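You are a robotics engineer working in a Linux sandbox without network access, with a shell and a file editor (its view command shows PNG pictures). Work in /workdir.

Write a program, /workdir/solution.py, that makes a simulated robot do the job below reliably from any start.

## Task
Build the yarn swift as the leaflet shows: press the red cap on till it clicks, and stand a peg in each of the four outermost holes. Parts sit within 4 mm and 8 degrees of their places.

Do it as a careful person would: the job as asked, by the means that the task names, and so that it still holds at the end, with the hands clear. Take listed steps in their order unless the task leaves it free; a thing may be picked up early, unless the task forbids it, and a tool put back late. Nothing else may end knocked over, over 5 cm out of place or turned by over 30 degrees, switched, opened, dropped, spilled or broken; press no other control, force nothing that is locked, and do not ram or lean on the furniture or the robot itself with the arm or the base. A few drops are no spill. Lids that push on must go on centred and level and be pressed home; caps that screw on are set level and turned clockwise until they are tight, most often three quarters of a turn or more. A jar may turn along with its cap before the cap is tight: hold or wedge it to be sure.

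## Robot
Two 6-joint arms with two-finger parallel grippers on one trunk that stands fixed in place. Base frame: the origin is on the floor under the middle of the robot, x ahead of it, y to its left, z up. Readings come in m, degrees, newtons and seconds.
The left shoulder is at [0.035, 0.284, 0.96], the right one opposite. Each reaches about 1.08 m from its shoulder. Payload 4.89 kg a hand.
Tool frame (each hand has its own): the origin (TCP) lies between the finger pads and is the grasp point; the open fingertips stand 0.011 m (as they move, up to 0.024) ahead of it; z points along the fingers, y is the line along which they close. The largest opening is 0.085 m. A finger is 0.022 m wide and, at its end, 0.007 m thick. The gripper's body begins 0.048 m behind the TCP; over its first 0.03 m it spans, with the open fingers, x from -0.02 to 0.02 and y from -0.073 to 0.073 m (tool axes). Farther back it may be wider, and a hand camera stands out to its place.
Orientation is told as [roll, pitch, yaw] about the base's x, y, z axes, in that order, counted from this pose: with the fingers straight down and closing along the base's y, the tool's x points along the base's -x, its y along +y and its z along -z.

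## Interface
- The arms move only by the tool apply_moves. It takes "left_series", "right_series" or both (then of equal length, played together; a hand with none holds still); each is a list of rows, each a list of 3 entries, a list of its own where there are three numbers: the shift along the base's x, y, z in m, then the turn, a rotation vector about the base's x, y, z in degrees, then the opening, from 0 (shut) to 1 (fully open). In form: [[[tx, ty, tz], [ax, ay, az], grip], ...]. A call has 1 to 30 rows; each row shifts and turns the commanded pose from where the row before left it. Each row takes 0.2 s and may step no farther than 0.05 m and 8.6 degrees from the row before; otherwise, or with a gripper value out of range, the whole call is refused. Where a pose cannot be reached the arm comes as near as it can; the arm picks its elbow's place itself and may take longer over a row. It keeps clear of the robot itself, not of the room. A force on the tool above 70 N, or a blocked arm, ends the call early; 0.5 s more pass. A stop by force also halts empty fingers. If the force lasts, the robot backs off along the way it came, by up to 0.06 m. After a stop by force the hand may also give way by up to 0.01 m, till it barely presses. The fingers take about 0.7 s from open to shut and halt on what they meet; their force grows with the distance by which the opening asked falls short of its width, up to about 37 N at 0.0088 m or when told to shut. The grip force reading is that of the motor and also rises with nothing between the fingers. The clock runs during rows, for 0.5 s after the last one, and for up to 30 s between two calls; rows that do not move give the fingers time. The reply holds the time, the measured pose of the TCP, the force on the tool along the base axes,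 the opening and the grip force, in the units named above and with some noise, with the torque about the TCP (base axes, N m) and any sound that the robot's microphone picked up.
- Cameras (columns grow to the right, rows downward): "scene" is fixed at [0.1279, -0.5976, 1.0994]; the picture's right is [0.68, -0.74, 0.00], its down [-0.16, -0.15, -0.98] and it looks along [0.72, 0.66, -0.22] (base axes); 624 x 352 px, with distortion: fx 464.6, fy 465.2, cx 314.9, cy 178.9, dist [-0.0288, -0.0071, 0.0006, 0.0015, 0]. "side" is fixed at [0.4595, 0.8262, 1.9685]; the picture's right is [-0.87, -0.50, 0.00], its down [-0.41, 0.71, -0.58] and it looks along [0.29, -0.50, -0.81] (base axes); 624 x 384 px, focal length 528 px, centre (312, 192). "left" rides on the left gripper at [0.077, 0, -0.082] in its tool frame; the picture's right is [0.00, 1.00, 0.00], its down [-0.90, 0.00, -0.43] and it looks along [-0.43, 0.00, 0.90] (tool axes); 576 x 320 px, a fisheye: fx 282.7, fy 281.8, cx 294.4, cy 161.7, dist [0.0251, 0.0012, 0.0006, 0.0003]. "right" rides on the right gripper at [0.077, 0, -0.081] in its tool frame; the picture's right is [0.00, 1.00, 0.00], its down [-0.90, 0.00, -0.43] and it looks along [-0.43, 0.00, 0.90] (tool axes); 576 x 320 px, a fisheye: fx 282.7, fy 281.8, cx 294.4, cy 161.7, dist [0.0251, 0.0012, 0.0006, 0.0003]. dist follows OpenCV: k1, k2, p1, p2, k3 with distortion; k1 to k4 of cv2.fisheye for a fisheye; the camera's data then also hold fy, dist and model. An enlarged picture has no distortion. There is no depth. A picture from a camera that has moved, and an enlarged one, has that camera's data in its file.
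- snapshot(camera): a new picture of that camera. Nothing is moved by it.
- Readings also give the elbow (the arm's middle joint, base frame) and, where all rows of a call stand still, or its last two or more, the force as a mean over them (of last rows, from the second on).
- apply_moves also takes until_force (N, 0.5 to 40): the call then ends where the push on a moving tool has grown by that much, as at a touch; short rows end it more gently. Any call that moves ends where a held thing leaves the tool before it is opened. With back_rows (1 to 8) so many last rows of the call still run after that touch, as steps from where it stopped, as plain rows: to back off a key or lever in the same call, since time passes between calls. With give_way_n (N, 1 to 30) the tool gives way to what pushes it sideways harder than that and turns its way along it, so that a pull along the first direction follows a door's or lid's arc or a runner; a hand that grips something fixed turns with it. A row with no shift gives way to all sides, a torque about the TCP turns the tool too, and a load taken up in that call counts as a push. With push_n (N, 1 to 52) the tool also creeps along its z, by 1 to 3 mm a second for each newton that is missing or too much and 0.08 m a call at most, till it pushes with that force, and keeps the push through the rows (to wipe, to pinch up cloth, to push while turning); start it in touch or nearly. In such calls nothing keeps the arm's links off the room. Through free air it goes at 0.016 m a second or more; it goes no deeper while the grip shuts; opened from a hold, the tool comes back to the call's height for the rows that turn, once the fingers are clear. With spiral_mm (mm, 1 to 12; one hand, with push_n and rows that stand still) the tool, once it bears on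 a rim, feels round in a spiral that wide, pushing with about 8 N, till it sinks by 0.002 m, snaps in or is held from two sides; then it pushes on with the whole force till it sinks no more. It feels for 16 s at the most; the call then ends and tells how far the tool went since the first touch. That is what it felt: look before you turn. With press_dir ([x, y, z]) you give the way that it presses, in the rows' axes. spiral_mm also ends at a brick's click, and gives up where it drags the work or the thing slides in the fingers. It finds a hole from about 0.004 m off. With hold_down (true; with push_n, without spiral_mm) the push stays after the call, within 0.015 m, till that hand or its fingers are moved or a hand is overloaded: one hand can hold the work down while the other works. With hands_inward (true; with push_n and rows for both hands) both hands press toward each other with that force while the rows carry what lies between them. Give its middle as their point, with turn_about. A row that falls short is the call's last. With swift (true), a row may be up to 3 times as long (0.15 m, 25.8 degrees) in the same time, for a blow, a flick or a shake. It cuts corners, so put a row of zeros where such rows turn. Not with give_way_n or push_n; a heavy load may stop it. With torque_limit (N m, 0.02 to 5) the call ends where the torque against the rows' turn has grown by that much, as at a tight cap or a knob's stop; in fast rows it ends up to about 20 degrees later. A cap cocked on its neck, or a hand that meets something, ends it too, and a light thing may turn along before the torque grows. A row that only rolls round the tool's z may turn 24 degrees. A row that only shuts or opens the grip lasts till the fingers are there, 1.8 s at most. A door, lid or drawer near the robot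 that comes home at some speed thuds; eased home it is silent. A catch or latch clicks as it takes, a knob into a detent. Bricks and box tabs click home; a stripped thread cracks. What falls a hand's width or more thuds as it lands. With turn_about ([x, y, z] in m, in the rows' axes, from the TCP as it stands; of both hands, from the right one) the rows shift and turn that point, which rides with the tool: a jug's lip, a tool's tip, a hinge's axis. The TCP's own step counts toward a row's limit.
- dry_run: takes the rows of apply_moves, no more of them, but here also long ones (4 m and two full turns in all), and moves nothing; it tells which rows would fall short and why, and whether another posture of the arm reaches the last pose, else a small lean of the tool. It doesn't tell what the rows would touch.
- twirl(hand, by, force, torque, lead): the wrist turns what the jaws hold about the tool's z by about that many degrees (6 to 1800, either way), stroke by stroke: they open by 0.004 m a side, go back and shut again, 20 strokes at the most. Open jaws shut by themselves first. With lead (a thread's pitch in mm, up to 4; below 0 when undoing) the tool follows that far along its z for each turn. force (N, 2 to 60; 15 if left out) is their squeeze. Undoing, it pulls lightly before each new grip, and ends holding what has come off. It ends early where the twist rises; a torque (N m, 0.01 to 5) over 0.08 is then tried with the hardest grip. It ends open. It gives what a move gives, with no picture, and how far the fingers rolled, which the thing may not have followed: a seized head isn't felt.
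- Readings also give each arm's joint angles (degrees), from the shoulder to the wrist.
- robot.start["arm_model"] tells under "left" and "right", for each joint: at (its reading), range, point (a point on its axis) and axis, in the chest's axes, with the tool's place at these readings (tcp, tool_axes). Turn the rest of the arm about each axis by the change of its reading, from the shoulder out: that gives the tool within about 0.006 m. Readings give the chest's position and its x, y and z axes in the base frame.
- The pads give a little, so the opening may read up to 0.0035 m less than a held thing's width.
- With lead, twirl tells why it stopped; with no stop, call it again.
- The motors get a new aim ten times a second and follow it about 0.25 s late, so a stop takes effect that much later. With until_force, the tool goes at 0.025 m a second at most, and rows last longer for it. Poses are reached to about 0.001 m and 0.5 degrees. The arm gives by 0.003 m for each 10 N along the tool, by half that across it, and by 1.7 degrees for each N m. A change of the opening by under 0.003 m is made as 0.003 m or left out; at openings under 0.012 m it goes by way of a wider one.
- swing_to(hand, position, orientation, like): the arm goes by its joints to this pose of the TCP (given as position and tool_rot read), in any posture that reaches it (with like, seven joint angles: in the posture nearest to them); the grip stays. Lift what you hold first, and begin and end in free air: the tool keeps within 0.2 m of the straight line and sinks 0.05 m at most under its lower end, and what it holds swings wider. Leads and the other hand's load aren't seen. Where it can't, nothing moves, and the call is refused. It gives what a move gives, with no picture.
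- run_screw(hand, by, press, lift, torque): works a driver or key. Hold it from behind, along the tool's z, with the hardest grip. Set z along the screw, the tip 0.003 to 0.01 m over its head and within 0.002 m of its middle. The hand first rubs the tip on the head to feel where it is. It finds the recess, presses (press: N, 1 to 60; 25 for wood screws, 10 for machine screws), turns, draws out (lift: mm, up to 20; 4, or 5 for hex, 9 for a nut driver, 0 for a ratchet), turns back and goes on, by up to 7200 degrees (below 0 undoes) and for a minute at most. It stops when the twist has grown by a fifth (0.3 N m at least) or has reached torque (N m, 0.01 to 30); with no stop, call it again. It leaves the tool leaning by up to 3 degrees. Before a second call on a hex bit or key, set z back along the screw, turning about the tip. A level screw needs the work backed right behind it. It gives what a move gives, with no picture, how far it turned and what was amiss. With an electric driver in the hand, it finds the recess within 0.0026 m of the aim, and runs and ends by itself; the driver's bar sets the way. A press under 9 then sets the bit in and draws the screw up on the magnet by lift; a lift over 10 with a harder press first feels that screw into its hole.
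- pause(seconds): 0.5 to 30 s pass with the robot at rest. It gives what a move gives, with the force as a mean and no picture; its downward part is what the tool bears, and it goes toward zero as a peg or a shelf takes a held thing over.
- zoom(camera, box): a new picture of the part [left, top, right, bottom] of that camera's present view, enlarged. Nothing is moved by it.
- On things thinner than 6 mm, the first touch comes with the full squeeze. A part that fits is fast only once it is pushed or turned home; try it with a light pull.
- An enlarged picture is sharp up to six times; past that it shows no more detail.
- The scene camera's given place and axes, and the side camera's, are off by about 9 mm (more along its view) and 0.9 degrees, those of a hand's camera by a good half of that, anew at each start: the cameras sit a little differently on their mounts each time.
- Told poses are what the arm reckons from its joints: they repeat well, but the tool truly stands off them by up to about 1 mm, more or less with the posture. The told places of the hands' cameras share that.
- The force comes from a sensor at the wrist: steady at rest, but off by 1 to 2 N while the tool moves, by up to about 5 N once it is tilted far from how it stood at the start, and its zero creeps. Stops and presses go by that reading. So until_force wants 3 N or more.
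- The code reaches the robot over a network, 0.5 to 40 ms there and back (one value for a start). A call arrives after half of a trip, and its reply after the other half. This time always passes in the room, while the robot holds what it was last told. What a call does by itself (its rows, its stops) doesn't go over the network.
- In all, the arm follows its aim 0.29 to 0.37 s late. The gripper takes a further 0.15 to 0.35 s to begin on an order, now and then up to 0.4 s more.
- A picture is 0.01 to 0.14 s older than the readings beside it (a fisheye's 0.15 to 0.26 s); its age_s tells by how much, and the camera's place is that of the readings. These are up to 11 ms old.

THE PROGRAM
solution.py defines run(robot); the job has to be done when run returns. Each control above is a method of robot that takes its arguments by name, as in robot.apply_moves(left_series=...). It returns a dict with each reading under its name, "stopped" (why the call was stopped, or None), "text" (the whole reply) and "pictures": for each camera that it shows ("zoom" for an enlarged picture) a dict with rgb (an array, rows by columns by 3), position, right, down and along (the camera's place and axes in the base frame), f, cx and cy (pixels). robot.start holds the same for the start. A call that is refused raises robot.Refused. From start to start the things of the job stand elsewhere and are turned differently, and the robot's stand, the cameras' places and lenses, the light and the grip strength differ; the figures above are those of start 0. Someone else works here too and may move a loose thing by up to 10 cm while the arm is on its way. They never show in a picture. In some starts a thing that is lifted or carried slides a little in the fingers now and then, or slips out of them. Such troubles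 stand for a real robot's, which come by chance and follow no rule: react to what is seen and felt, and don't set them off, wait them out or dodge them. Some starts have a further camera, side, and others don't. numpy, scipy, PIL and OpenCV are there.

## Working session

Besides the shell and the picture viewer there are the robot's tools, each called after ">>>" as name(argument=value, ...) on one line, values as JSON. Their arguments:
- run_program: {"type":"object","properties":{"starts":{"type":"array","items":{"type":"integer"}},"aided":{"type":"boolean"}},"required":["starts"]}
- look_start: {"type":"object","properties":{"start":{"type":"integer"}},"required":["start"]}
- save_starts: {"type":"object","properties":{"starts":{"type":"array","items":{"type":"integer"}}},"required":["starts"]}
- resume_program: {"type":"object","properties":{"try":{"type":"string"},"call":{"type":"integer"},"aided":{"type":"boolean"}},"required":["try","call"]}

Start 0 reads:
time: 0.0
left_position: [0.5251, 0.1972, 1.068]
left_tool_rot: [0.0, 0.0, 0.0]
left_contact_force: [0.0, 0.0, 0.0]
left_wrist_torque: [0.0, 0.0, 0.0]
left_grip_width: 0.0852
left_grip_force: 0.0
left_joint angles: [10.5, 1.8, 0.0, 99.2, 101.0, 90.0, 10.5]
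left_elbow: [0.0721, 0.4111, 1.3851]
right_position: [0.5892, -0.1816, 1.0909]
right_tool_rot: [0.0, -0.1, 0.0]
right_contact_force: [0.0, 0.0, 0.0]
right_wrist_torque: [0.0, 0.0, 0.0]
right_grip_width: 0.0852
right_grip_force: 0.1
right_joint angles: [10.9, 10.2, 0.0, 86.5, 96.8, 90.0, 10.9]
right_elbow: [0.1331, -0.3991, 1.378]
chest position: [-0.0, 0.0001, 0.96]
chest axes: [[1.0, 0.0, 0.0], [0.0, 1.0, 0.0], [0.0, 0.0, 1.0]]
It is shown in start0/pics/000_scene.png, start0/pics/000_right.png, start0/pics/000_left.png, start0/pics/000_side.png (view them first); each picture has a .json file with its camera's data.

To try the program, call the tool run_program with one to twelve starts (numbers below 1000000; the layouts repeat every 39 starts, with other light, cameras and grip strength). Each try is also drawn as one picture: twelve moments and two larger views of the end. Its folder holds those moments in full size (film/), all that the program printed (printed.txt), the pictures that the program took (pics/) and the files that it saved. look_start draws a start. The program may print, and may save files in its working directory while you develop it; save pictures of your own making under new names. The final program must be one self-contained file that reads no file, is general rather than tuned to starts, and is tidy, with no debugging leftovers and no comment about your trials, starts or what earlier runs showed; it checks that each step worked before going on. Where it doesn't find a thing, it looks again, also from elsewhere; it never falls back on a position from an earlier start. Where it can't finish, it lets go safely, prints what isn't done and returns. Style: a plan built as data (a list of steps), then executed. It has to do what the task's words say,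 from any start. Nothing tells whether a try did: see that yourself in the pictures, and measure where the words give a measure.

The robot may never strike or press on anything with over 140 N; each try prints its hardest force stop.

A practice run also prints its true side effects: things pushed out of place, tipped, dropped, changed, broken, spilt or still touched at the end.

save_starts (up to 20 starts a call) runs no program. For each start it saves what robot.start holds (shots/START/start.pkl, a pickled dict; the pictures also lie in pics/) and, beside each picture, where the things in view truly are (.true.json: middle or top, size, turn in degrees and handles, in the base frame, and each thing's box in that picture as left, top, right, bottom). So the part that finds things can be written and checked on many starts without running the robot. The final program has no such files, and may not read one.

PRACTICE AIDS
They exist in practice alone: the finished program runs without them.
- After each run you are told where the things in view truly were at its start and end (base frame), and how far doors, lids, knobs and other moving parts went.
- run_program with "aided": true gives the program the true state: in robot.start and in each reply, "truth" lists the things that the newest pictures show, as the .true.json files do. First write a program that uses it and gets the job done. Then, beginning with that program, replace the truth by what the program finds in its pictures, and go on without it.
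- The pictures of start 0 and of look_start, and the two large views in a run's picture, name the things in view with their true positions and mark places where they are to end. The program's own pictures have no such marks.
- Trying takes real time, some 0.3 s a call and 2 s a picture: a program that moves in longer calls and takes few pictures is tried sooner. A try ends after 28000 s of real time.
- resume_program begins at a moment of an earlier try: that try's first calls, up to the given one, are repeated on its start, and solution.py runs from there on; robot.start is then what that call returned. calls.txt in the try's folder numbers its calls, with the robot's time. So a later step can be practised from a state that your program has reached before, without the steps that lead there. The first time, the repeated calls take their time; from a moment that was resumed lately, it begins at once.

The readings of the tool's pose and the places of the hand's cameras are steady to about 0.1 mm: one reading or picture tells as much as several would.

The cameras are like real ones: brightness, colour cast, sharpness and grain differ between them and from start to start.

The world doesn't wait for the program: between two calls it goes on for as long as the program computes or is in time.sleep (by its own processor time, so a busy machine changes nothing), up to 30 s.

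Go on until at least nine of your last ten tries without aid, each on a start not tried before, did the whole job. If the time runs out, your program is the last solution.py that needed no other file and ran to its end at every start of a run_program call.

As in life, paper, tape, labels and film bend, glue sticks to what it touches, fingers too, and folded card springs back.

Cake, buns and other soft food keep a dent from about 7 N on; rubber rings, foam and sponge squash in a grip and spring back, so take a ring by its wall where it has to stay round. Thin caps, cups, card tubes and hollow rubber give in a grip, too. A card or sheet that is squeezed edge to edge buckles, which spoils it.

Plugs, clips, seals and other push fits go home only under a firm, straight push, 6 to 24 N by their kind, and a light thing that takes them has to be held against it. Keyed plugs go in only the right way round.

```bash
cd /workdir; ls -laR . | head -60; for f in start0/pics/*.json; do echo $f; cat $f; echo; done; nproc; free -g; python3 -c "import cv2,scipy,numpy,sys;print(cv2.__version__,scipy.__version__,numpy.__version__,sys.version)"
```

```text
.:
total 16
drwxr-xr-x  4 agent agent 4096 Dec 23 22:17 .
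drwxr-xr-x 22 root  root  4096 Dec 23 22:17 ..
drwxr-xr-x  2 agent agent 4096 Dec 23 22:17 pics
drwxr-xr-x  3 agent agent 4096 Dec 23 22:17 start0

./pics:
total 8
drwxr-xr-x 2 agent agent 4096 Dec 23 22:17 .
drwxr-xr-x 4 agent agent 4096 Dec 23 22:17 ..

./start0:
total 12
drwxr-xr-x 3 agent agent 4096 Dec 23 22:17 .
drwxr-xr-x 4 agent agent 4096 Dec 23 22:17 ..
drwxr-xr-x 2 agent agent 4096 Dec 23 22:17 pics

./start0/pics:
total 1140
drwxr-xr-x 2 agent agent   4096 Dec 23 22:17 .
drwxr-xr-x 3 agent agent   4096 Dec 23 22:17 ..
-rw-r--r-- 1 agent agent    272 Jan  1  1970 000_left.json
-rw-r--r-- 1 agent agent 235227 Jan  1  1970 000_left.png
-rw-r--r-- 1 agent agent    272 Jan  1  1970 000_right.json
-rw-r--r-- 1 agent agent 261814 Jan  1  1970 000_right.png
-rw-r--r-- 1 agent agent    278 Jan  1  1970 000_scene.json
-rw-r--r-- 1 agent agent 273681 Jan  1  1970 000_scene.png
-rw-r--r-- 1 agent agent    196 Jan  1  1970 000_side.json
-rw-r--r-- 1 agent agent 365461 Jan  1  1970 000_side.png
start0/pics/000_left.json
{"position": [0.4485, 0.1976, 1.1499], "right": [0.0008, 1.0, -0.0011], "down": [0.9031, -0.0003, 0.4295], "along": [0.4295, -0.0013, -0.9031], "f": 282.7, "cx": 294.4, "cy": 161.7, "fy": 281.8, "dist": [0.0251, 0.0012, 0.0006, 0.0003], "model": "fisheye", "age_s": 0.254}
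start0/pics/000_right.json
{"position": [0.5124, -0.1821, 1.1718], "right": [0.0004, 1.0, -0.0018], "down": [0.9023, 0.0004, 0.4311], "along": [0.4311, -0.0018, -0.9023], "f": 282.7, "cx": 294.4, "cy": 161.7, "fy": 281.8, "dist": [0.0251, 0.0012, 0.0006, 0.0003], "model": "fisheye", "age_s": 0.241}
start0/pics/000_scene.json
{"position": [0.1279, -0.5976, 1.0994], "right": [0.6776, -0.7355, 0.0], "down": [-0.1587, -0.1462, -0.9764], "along": [0.7181, 0.6616, -0.2158], "f": 464.6, "cx": 314.9, "cy": 178.9, "fy": 465.2, "dist": [-0.0288, -0.0071, 0.0006, 0.0015, 0], "model": "radial", "age_s": 0.021}
start0/pics/000_side.json
{"position": [0.4595, 0.8262, 1.9685], "right": [-0.8662, -0.4997, 0.0], "down": [-0.407, 0.7056, -0.58], "along": [0.2898, -0.5024, -0.8146], "f": 527.5, "cx": 312.0, "cy": 192.0, "age_s": 0.026}
2
               total        used        free      shared  buff/cache   available
Mem:               3           0           3           0           0           3
Swap:              0           0           0
4.12.0 1.16.1 2.3.5 3.13.15 (main, Aug  5 2026, 12:25:43) [GCC 15.3.0]
```

View /workdir/start0/pics/000_scene.png

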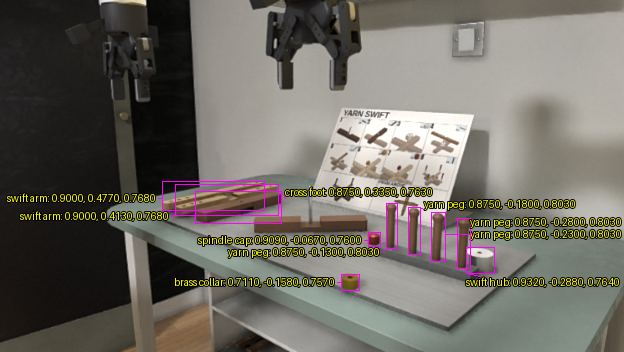

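View /workdir/start0/pics/000_right.png

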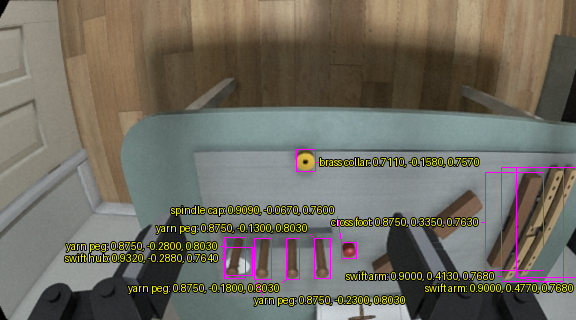

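View /workdir/start0/pics/000_left.png

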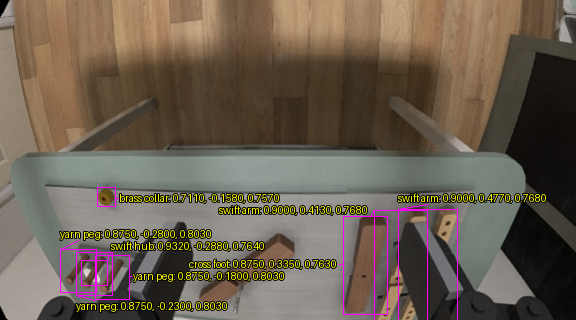

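View /workdir/start0/pics/000_side.png

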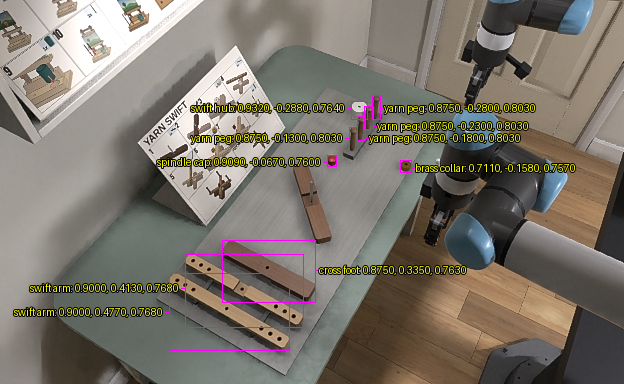

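>>> save_starts(starts=[0,1,2,3,4,5,6,7,8,9,10,11,12,13,14,15,16,17,18,19])

```text
shots/0: start.pkl, pics/000_scene.true.json, pics/000_right.true.json, pics/000_left.true.json, pics/000_side.true.json
shots/1: start.pkl, pics/000_scene.true.json, pics/000_right.true.json, pics/000_left.true.json, pics/000_side.true.json
shots/2: start.pkl, pics/000_scene.true.json, pics/000_right.true.json, pics/000_left.true.json, pics/000_side.true.json
shots/3: start.pkl, pics/000_scene.true.json, pics/000_right.true.json, pics/000_left.true.json, pics/000_side.true.json
shots/4: start.pkl, pics/000_scene.true.json, pics/000_right.true.json, pics/000_left.true.json, pics/000_side.true.json
shots/5: start.pkl, pics/000_scene.true.json, pics/000_right.true.json, pics/000_left.true.json, pics/000_side.true.json
shots/6: start.pkl, pics/000_scene.true.json, pics/000_right.true.json, pics/000_left.true.json, pics/000_side.true.json
shots/7: start.pkl, pics/000_scene.true.json, pics/000_right.true.json, pics/000_left.true.json, pics/000_side.true.json
shots/8: start.pkl, pics/000_scene.true.json, pics/000_right.true.json, pics/000_left.true.json, pics/000_side.true.json
shots/9: start.pkl, pics/000_scene.true.json, pics/000_right.true.json, pics/000_left.true.json, pics/000_side.true.json
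shots/10: start.pkl, pics/000_scene.true.json, pics/000_right.true.json, pics/000_left.true.json, pics/000_side.true.json
shots/11: start.pkl, pics/000_scene.true.json, pics/000_right.true.json, pics/000_left.true.json, pics/000_side.true.json
shots/12: start.pkl, pics/000_scene.true.json, pics/000_right.true.json, pics/000_left.true.json, pics/000_side.true.json
shots/13: start.pkl, pics/000_scene.true.json, pics/000_right.true.json, pics/000_left.true.json, pics/000_side.true.json
shots/14: start.pkl, pics/000_scene.true.json, pics/000_right.true.json, pics/000_left.true.json, pics/000_side.true.json
shots/15: start.pkl, pics/000_scene.true.json, pics/000_right.true.json, pics/000_left.true.json, pics/000_side.true.json
shots/16: start.pkl, pics/000_scene.true.json, pics/000_right.true.json, pics/000_left.true.json, pics/000_side.true.json
shots/17: start.pkl, pics/000_scene.true.json, pics/000_right.true.json, pics/000_left.true.json, pics/000_side.true.json
shots/18: start.pkl, pics/000_scene.true.json, pics/000_right.true.json, pics/000_left.true.json, pics/000_side.true.json
shots/19: start.pkl, pics/000_scene.true.json, pics/000_right.true.json, pics/000_left.true.json, pics/000_side.true.json
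```

```bash
cd /workdir; cat > solution.py <<'E'
from PIL import Image
def run(robot):
    s=robot.start
    print({k:v for k,v in s.items() if k!='pictures'})
    for cam,box in [('scene',[315,100,485,225]),('scene',[325,105,405,160]),('scene',[395,110,475,165]),('scene',[318,145,398,200]),('scene',[385,150,465,220]),('side',[130,70,295,230]),('scene',[240,190,390,250]),('scene',[330,195,510,300]),('side',[160,230,330,360]),('side',[280,150,350,250])]:
        r=robot.zoom(camera=cam,box=box)
        print(r['text'])
        print({k:(v if k!='rgb' else v.shape) for k,v in r['pictures']['zoom'].items()})
E
```

```text
(no output)
```

>>> run_program(starts=[0], aided=true)

```text
start 0: the program ran to its end; ended at 0 s after 10 calls; force stops 0; side effects: none; picture: runs/002_start0/film.png
truly, at the start (base frame, m): cross foot middle [0.875, 0.335, 0.763], turned 0.0 degrees; swift hub middle [0.932, -0.288, 0.764], turned 162.0 degrees; brass collar middle [0.711, -0.158, 0.757], turned -136.0 degrees; swift arm middle [0.9, 0.413, 0.768], turned 0.0 degrees; swift arm middle [0.9, 0.477, 0.768], turned 0.0 degrees; yarn peg middle [0.875, -0.13, 0.803], turned -90.0 degrees; yarn peg middle [0.875, -0.18, 0.803], turned -90.0 degrees; yarn peg middle [0.875, -0.23, 0.803], turned -90.0 degrees; yarn peg middle [0.875, -0.28, 0.803], turned -90.0 degrees; spindle cap middle [0.909, -0.067, 0.76], turned 50.0 degrees
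truly, at the end (base frame, m): cross foot middle [0.875, 0.335, 0.763], turned 0.0 degrees; swift hub middle [0.932, -0.288, 0.764], turned 162.0 degrees; brass collar middle [0.711, -0.158, 0.757], turned -136.0 degrees; swift arm middle [0.9, 0.413, 0.768], turned 0.0 degrees; swift arm middle [0.9, 0.477, 0.768], turned 0.0 degrees; yarn peg middle [0.875, -0.13, 0.803], turned -90.0 degrees; yarn peg middle [0.875, -0.18, 0.803], turned -90.0 degrees; yarn peg middle [0.875, -0.23, 0.803], turned -90.0 degrees; yarn peg middle [0.875, -0.28, 0.803], turned -90.0 degrees; spindle cap middle [0.909, -0.067, 0.76], turned 50.0 degrees
x': -6.9, 'cy': 470.0, 'age_s': 0.038, 'rgb': (350, 624, 3)}
6.34 times; it has an f, cx and cy of its own
{'position': array([ 0.1279, -0.5976,  1.0994]), 'right': array([ 0.6776, -0.7355,  0.    ]), 'down': array([-0.1587, -0.1462, -0.9764]), 'along': array([ 0.7181,  0.6616, -0.2158]), 'f': 2946.9, 'cx': -451.2, 'cy': 438.3, 'age_s': 0.024, 'rgb': (350, 624, 3)}
6.38 times; it has an f, cx and cy of its own
{'position': array([ 0.1279, -0.5976,  1.0994]), 'right': array([ 0.6776, -0.7355,  0.    ]), 'down': array([-0.1587, -0.1462, -0.9764]), 'along': array([ 0.7181,  0.6616, -0.2158]), 'f': 2964.9, 'cx': 36.8, 'cy': 215.9, 'age_s': 0.034, 'rgb': (350, 624, 3)}
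4.99 times; it has an f, cx and cy of its own
{'position': array([ 0.1279, -0.5976,  1.0994]), 'right': array([ 0.6776, -0.7355,  0.    ]), 'down': array([-0.1587, -0.1462, -0.9764]), 'along': array([ 0.7181,  0.6616, -0.2158]), 'f': 2320.2, 'cx': -238.7, 'cy': 144.7, 'age_s': 0.021, 'rgb': (350, 624, 3)}
2.40 times; it has an f, cx and cy of its own
{'position': array([0.4595, 0.8262, 1.9685]), 'right': array([-0.8662, -0.4997,  0.    ]), 'down': array([-0.407 ,  0.7056, -0.58  ]), 'along': array([ 0.2898, -0.5024, -0.8146]), 'f': 1266.0, 'cx': 550.8, 'cy': 292.8, 'age_s': 0.036, 'rgb': (384, 624, 3)}
4.15 times; it has an f, cx and cy of its own
{'position': array([ 0.1279, -0.5976,  1.0994]), 'right': array([ 0.6776, -0.7355,  0.    ]), 'down': array([-0.1587, -0.1462, -0.9764]), 'along': array([ 0.7181,  0.6616, -0.2158]), 'f': 1929.9, 'cx': 311.7, 'cy': 4.3, 'age_s': 0.041, 'rgb': (350, 624, 3)}
3.32 times; it has an f, cx and cy of its own
{'position': array([ 0.1279, -0.5976,  1.0994]), 'right': array([ 0.6776, -0.7355,  0.    ]), 'down': array([-0.1587, -0.1462, -0.9764]), 'along': array([ 0.7181,  0.6616, -0.2158]), 'f': 1542.5, 'cx': -38.5, 'cy': -53.5, 'age_s': 0.051, 'rgb': (350, 624, 3)}
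2.95 times; it has an f, cx and cy of its own
{'position': array([0.4595, 0.8262, 1.9685]), 'right': array([-0.8662, -0.4997,  0.    ]), 'down': array([-0.407 ,  0.7056, -0.58  ]), 'along': array([ 0.2898, -0.5024, -0.8146]), 'f': 1558.2, 'cx': 509.9, 'cy': -112.2, 'age_s': 0.043, 'rgb': (384, 624, 3)}
3.84 times; it has an f, cx and cy of its own
{'position': array([0.4595, 0.8262, 1.9685]), 'right': array([-0.8662, -0.4997,  0.    ]), 'down': array([-0.407 ,  0.7056, -0.58  ]), 'along': array([ 0.2898, -0.5024, -0.8146]), 'f': 2025.7, 'cx': 300.5, 'cy': 161.3, 'age_s': 0.043, 'rgb': (384, 624, 3)}
```

```bash
cd /workdir; ls -R runs | head -50; head -c 5000 runs/002_start0/printed.txt; cat shots/0/pics/000_side.true.json
```

```text
runs:
002_start0

runs/002_start0:
calls.txt
film
film.png
pics
printed.txt
solution.py

runs/002_start0/film:
00_0s.png
01_0s.png
02_0s.png
03_0s.png
04_0s.png
05_0s.png
06_0s.png
07_0s.png
08_0s.png
09_0s.png
10_0s.png
11_0s.png

runs/002_start0/pics:
000_left.json
000_left.png
000_right.json
000_right.png
000_scene.json
000_scene.png
000_side.json
000_side.png
001_zoom.json
001_zoom.png
002_zoom.json
002_zoom.png
003_zoom.json
003_zoom.png
004_zoom.json
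004_zoom.png
005_zoom.json
005_zoom.png
006_zoom.json
006_zoom.png
007_zoom.json
007_zoom.png
008_zoom.json
008_zoom.png
{'stopped': None, 'text': 'time: 0.0\nleft_position: [0.5251, 0.1972, 1.068]\nleft_tool_rot: [0.0, 0.0, 0.0]\nleft_contact_force: [0.0, 0.0, 0.0]\nleft_wrist_torque: [0.0, 0.0, 0.0]\nleft_grip_width: 0.0852\nleft_grip_force: 0.0\nleft_joint angles: [10.5, 1.8, 0.0, 99.2, 101.0, 90.0, 10.5]\nleft_elbow: [0.0721, 0.4111, 1.3851]\nright_position: [0.5892, -0.1816, 1.0909]\nright_tool_rot: [0.0, -0.1, 0.0]\nright_contact_force: [0.0, 0.0, 0.0]\nright_wrist_torque: [0.0, 0.0, 0.0]\nright_grip_width: 0.0852\nright_grip_force: 0.1\nright_joint angles: [10.9, 10.2, 0.0, 86.5, 96.8, 90.0, 10.9]\nright_elbow: [0.1331, -0.3991, 1.378]\nchest position: [-0.0, 0.0001, 0.96]\nchest axes: [[1.0, 0.0, 0.0], [0.0, 1.0, 0.0], [0.0, 0.0, 1.0]]', 'time': 0.0, 'left_position': [0.5251, 0.1972, 1.068], 'left_tool_rot': [0.0, 0.0, 0.0], 'left_contact_force': [0.0, 0.0, 0.0], 'left_wrist_torque': [0.0, 0.0, 0.0], 'left_grip_width': 0.0852, 'left_grip_force': 0.0, 'left_joint angles': [10.5, 1.8, 0.0, 99.2, 101.0, 90.0, 10.5], 'left_elbow': [0.0721, 0.4111, 1.3851], 'right_position': [0.5892, -0.1816, 1.0909], 'right_tool_rot': [0.0, -0.1, 0.0], 'right_contact_force': [0.0, 0.0, 0.0], 'right_wrist_torque': [0.0, 0.0, 0.0], 'right_grip_width': 0.0852, 'right_grip_force': 0.1, 'right_joint angles': [10.9, 10.2, 0.0, 86.5, 96.8, 90.0, 10.9], 'right_elbow': [0.1331, -0.3991, 1.378], 'chest position': [-0.0, 0.0001, 0.96], 'chest axes': [[1.0, 0.0, 0.0], [0.0, 1.0, 0.0], [0.0, 0.0, 1.0]], 'truth': [{'name': 'cross foot', 'centre': [0.875, 0.335, 0.763], 'size': [0.26, 0.044, 0.028], 'yaw': 0.0, 'tilt': 0, 'foot_top_z': [0.749, 0.777]}, {'name': 'swift hub', 'centre': [0.932, -0.288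, 0.764], 'size': [0.048, 0.048, 0.03], 'yaw': 162.0, 'tilt': 0, 'foot_top_z': [0.749, 0.779]}, {'name': 'brass collar', 'centre': [0.711, -0.158, 0.757], 'size': [0.03, 0.03, 0.016], 'yaw': -136.0, 'tilt': 0, 'foot_top_z': [0.749, 0.765]}, {'name': 'swift arm', 'centre': [0.9, 0.413, 0.768], 'size': [0.34, 0.03, 0.018], 'yaw': 0.0, 'tilt': 0, 'foot_top_z': [0.759, 0.777]}, {'name': 'swift arm', 'centre': [0.9, 0.477, 0.768], 'size': [0.34, 0.03, 0.018], 'yaw': 0.0, 'tilt': 180, 'foot_top_z': [0.759, 0.777]}, {'name': 'yarn peg', 'centre': [0.875, -0.13, 0.803], 'size': [0.021, 0.021, 0.104], 'yaw': -90.0, 'tilt': 0, 'foot_top_z': [0.751, 0.855]}, {'name': 'yarn peg', 'centre': [0.875, -0.18, 0.803], 'size': [0.021, 0.021, 0.104], 'yaw': -90.0, 'tilt': 0, 'foot_top_z': [0.751, 0.855]}, {'name': 'yarn peg', 'centre': [0.875, -0.23, 0.803], 'size': [0.021, 0.021, 0.104], 'yaw': -90.0, 'tilt': 0, 'foot_top_z': [0.751, 0.855]}, {'name': 'yarn peg', 'centre': [0.875, -0.28, 0.803], 'size': [0.021, 0.021, 0.104], 'yaw': -90.0, 'tilt': 0, 'foot_top_z': [0.751, 0.855]}, {'name': 'spindle cap', 'centre': [0.909, -0.067, 0.76], 'size': [0.026, 0.026, 0.023], 'yaw': 50.0, 'tilt': 0, 'foot_top_z': [0.749, 0.772]}], 'arm_model': {'left': {'at': [10.54, 1.79, 0.0, 99.23, 100.98, 90.0, 10.54], 'range': [[-170.0, 170.0], [-95.0, 112.0], [0.0, 0.0], [2.0, 164.0], [-66.0, 273.0], [-170.0, 170.0], [-175.0, 175.0]], 'point': [[0.06, 0.42, 0.0], [0.0348, 0.2843, 0.0], [0.0348, 0.2843, 0.0], [0.0718, 0.4107, 0.4248], [0.4501, 0.3403, 0.3499], [0.4268, 0.2155, 0.3499], [0.5251, 0.1972, 0.2498]], 'axis': [[0.0, 0.0, -1.0], [0.1829, 0.9831, 0.0], [0.0, 0.0, 0.0], [0.1829, 0.9831, 0.0], [-0.1829, -0.9831, 0.0], [0.9831, -0.1829, -0.0007], [0.0006, -0.0001, 1.0]], 'slides': [False, False, False, False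, False, False, False], 'tcp': [0.525, 0.1972, 0.1078], 'tool_axes': [[-1.0, 0.0, 0.0006], [0.0, 1.0, 0.0001], [-0.0006, 0.0001, -1.0]]}, 'right': {'at': [10.91, 10.2, 0.0, 86.5, 96.77, 90.03, 10.89], 'range': [[-170.0, 170.0], [-95.0, 112.0], [0.0, 0.0], [2.0, 164.0], [-66.0, 273.0], [-170.0, 170.0], [-175.0, 175.0]], 'point': [[0.06, -0.42, 0.0], [0.0339, -0.2845, 0.0], [0.0339, -0.2845, 0.0], [0.1325, -0.3989, 0.4183], [0.5148, -0.3252, 0.3726], [0.4908, -0.2005, 0.3726], [0.5891, -0.1816, 0.2727]], 'axis': [[0.0, 0.0, 1.0], [-0.1893, 0.9819, 0.0], [0.0, 0.0, 0.0], [-0.1893, 0.9819, 0.0], [0.1893, -0.9819, 0.0], [-0.9819, -0.1893, -0.0013], [0.0014, -0.0002, -1.0]], 'slides': [False, False, False, False, False, False, False], 'tcp': [0.5893, -0.1816, 0.1307], 'tool_axes': [[-1.0, -0.0004, -0.0014], [-0.0004, 1.0, -0.0002], [0.0014, -0.0002, -1.0]]}}}
2.79 times; it has an f, cx and cy of its own
{'position': array([ 0.1279, -0.5976,  1.0994]), 'right': array([ 0.6776, -0.7355,  0.    ]), 'down': array([-0.1587, -0.1462, -0.9764]), 'along': array([ 0.7181,  0.6616, -0.2158]), 'f': 1298.1, 'cx': 73.4, 'cy': 221.1, 'age_s': 0.028, 'rgb': (350, 624, 3)}
6.36 times; it has an f, cx and cy of its own
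{'position': array([ 0.1279, -0.5976,  1.0994]), 'right': array([ 0.6776, -0.7355,  0.    ]), 'down': array([-0.1587, -0.1462, -0.9764]), 'along': array([ 0.7181,  0.6616, -0.2158]), 'f': 2955.9, 'cx': -6.9, 'cy': 470.0, 'age_s': 0.038, 'rgb': (350, 624, 3)}
6.34 times; it has an f, cx and cy of i{"time_s": 0.0, "things": [{"name": "cross foot", "centre": [0.875, 0.335, 0.763], "size": [0.26, 0.044, 0.028], "yaw": 0.0, "tilt": 0, "foot_top_z": [0.749, 0.777], "box": [222, 240, 315, 302]}, {"name": "swift hub", "centre": [0.932, -0.288, 0.764], "size": [0.048, 0.048, 0.03], "yaw": 162.0, "tilt": 0, "foot_top_z": [0.749, 0.779], "box": [351, 101, 367, 119]}, {"name": "brass collar", "centre": [0.711, -0.158, 0.757], "size": [0.03, 0.03, 0.016], "yaw": -136.0, "tilt": 0, "foot_top_z": [0.749, 0.765], "box": [400, 160, 411, 172]}, {"name": "swift arm", "centre": [0.9, 0.413, 0.768], "size": [0.34, 0.03, 0.018], "yaw": 0.0, "tilt": 0, "foot_top_z": [0.759, 0.777], "box": [185, 254, 303, 327]}, {"name": "swift arm", "centre": [0.9, 0.477, 0.768], "size": [0.34, 0.03, 0.018], "yaw": 0.0, "tilt": 180, "foot_top_z": [0.759, 0.777], "box": [169, 273, 289, 350]}, {"name": "yarn peg", "centre": [0.875, -0.13, 0.803], "size": [0.021, 0.021, 0.104], "yaw": -90.0, "tilt": 0, "foot_top_z": [0.751, 0.855], "box": [349, 127, 357, 151]}, {"name": "yarn peg", "centre": [0.875, -0.18, 0.803], "size": [0.021, 0.021, 0.104], "yaw": -90.0, "tilt": 0, "foot_top_z": [0.751, 0.855], "box": [357, 116, 365, 140]}, {"name": "yarn peg", "centre": [0.875, -0.23, 0.803], "size": [0.021, 0.021, 0.104], "yaw": -90.0, "tilt": 0, "foot_top_z": [0.751, 0.855], "box": [364, 106, 373, 129]}, {"name": "yarn peg", "centre": [0.875, -0.28, 0.803], "size": [0.021, 0.021, 0.104], "yaw": -90.0, "tilt": 0, "foot_top_z":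 [0.751, 0.855], "box": [372, 95, 380, 119]}, {"name": "spindle cap", "centre": [0.909, -0.067, 0.76], "size": [0.026, 0.026, 0.023], "yaw": 50.0, "tilt": 0, "foot_top_z": [0.749, 0.772], "box": [327, 155, 336, 166]}]}
```

```bash
cd /workdir; mkdir -p tmp; cat > mont.py <<'E'
import sys
from PIL import Image, ImageDraw
def mont(out, files, cols=2, scale=1.0):
    ims=[Image.open(f).convert('RGB') for f in files]
    ims=[i.resize((int(i.width*scale),int(i.height*scale)),Image.LANCZOS) for i in ims]
    w=max(i.width for i in ims); h=max(i.height for i in ims)
    rows=(len(ims)+cols-1)//cols
    M=Image.new('RGB',(w*cols,h*rows))
    for k,(i,f) in enumerate(zip(ims,files)):
        d=ImageDraw.Draw(i); d.text((2,2),f[-28:],fill=(255,255,0))
        M.paste(i,((k%cols)*w,(k//cols)*h))
    M.save(out)
if __name__=='__main__':
    mont(sys.argv[1],sys.argv[4:],int(sys.argv[2]),float(sys.argv[3]))
E
python3 mont.py tmp/a.png 2 1.3 runs/002_start0/pics/00[2-5]_zoom.png; python3 mont.py tmp/b.png 2 1.2 runs/002_start0/pics/00[16789]_zoom.png runs/002_start0/pics/010_zoom.png
```

```text
(no output)
```

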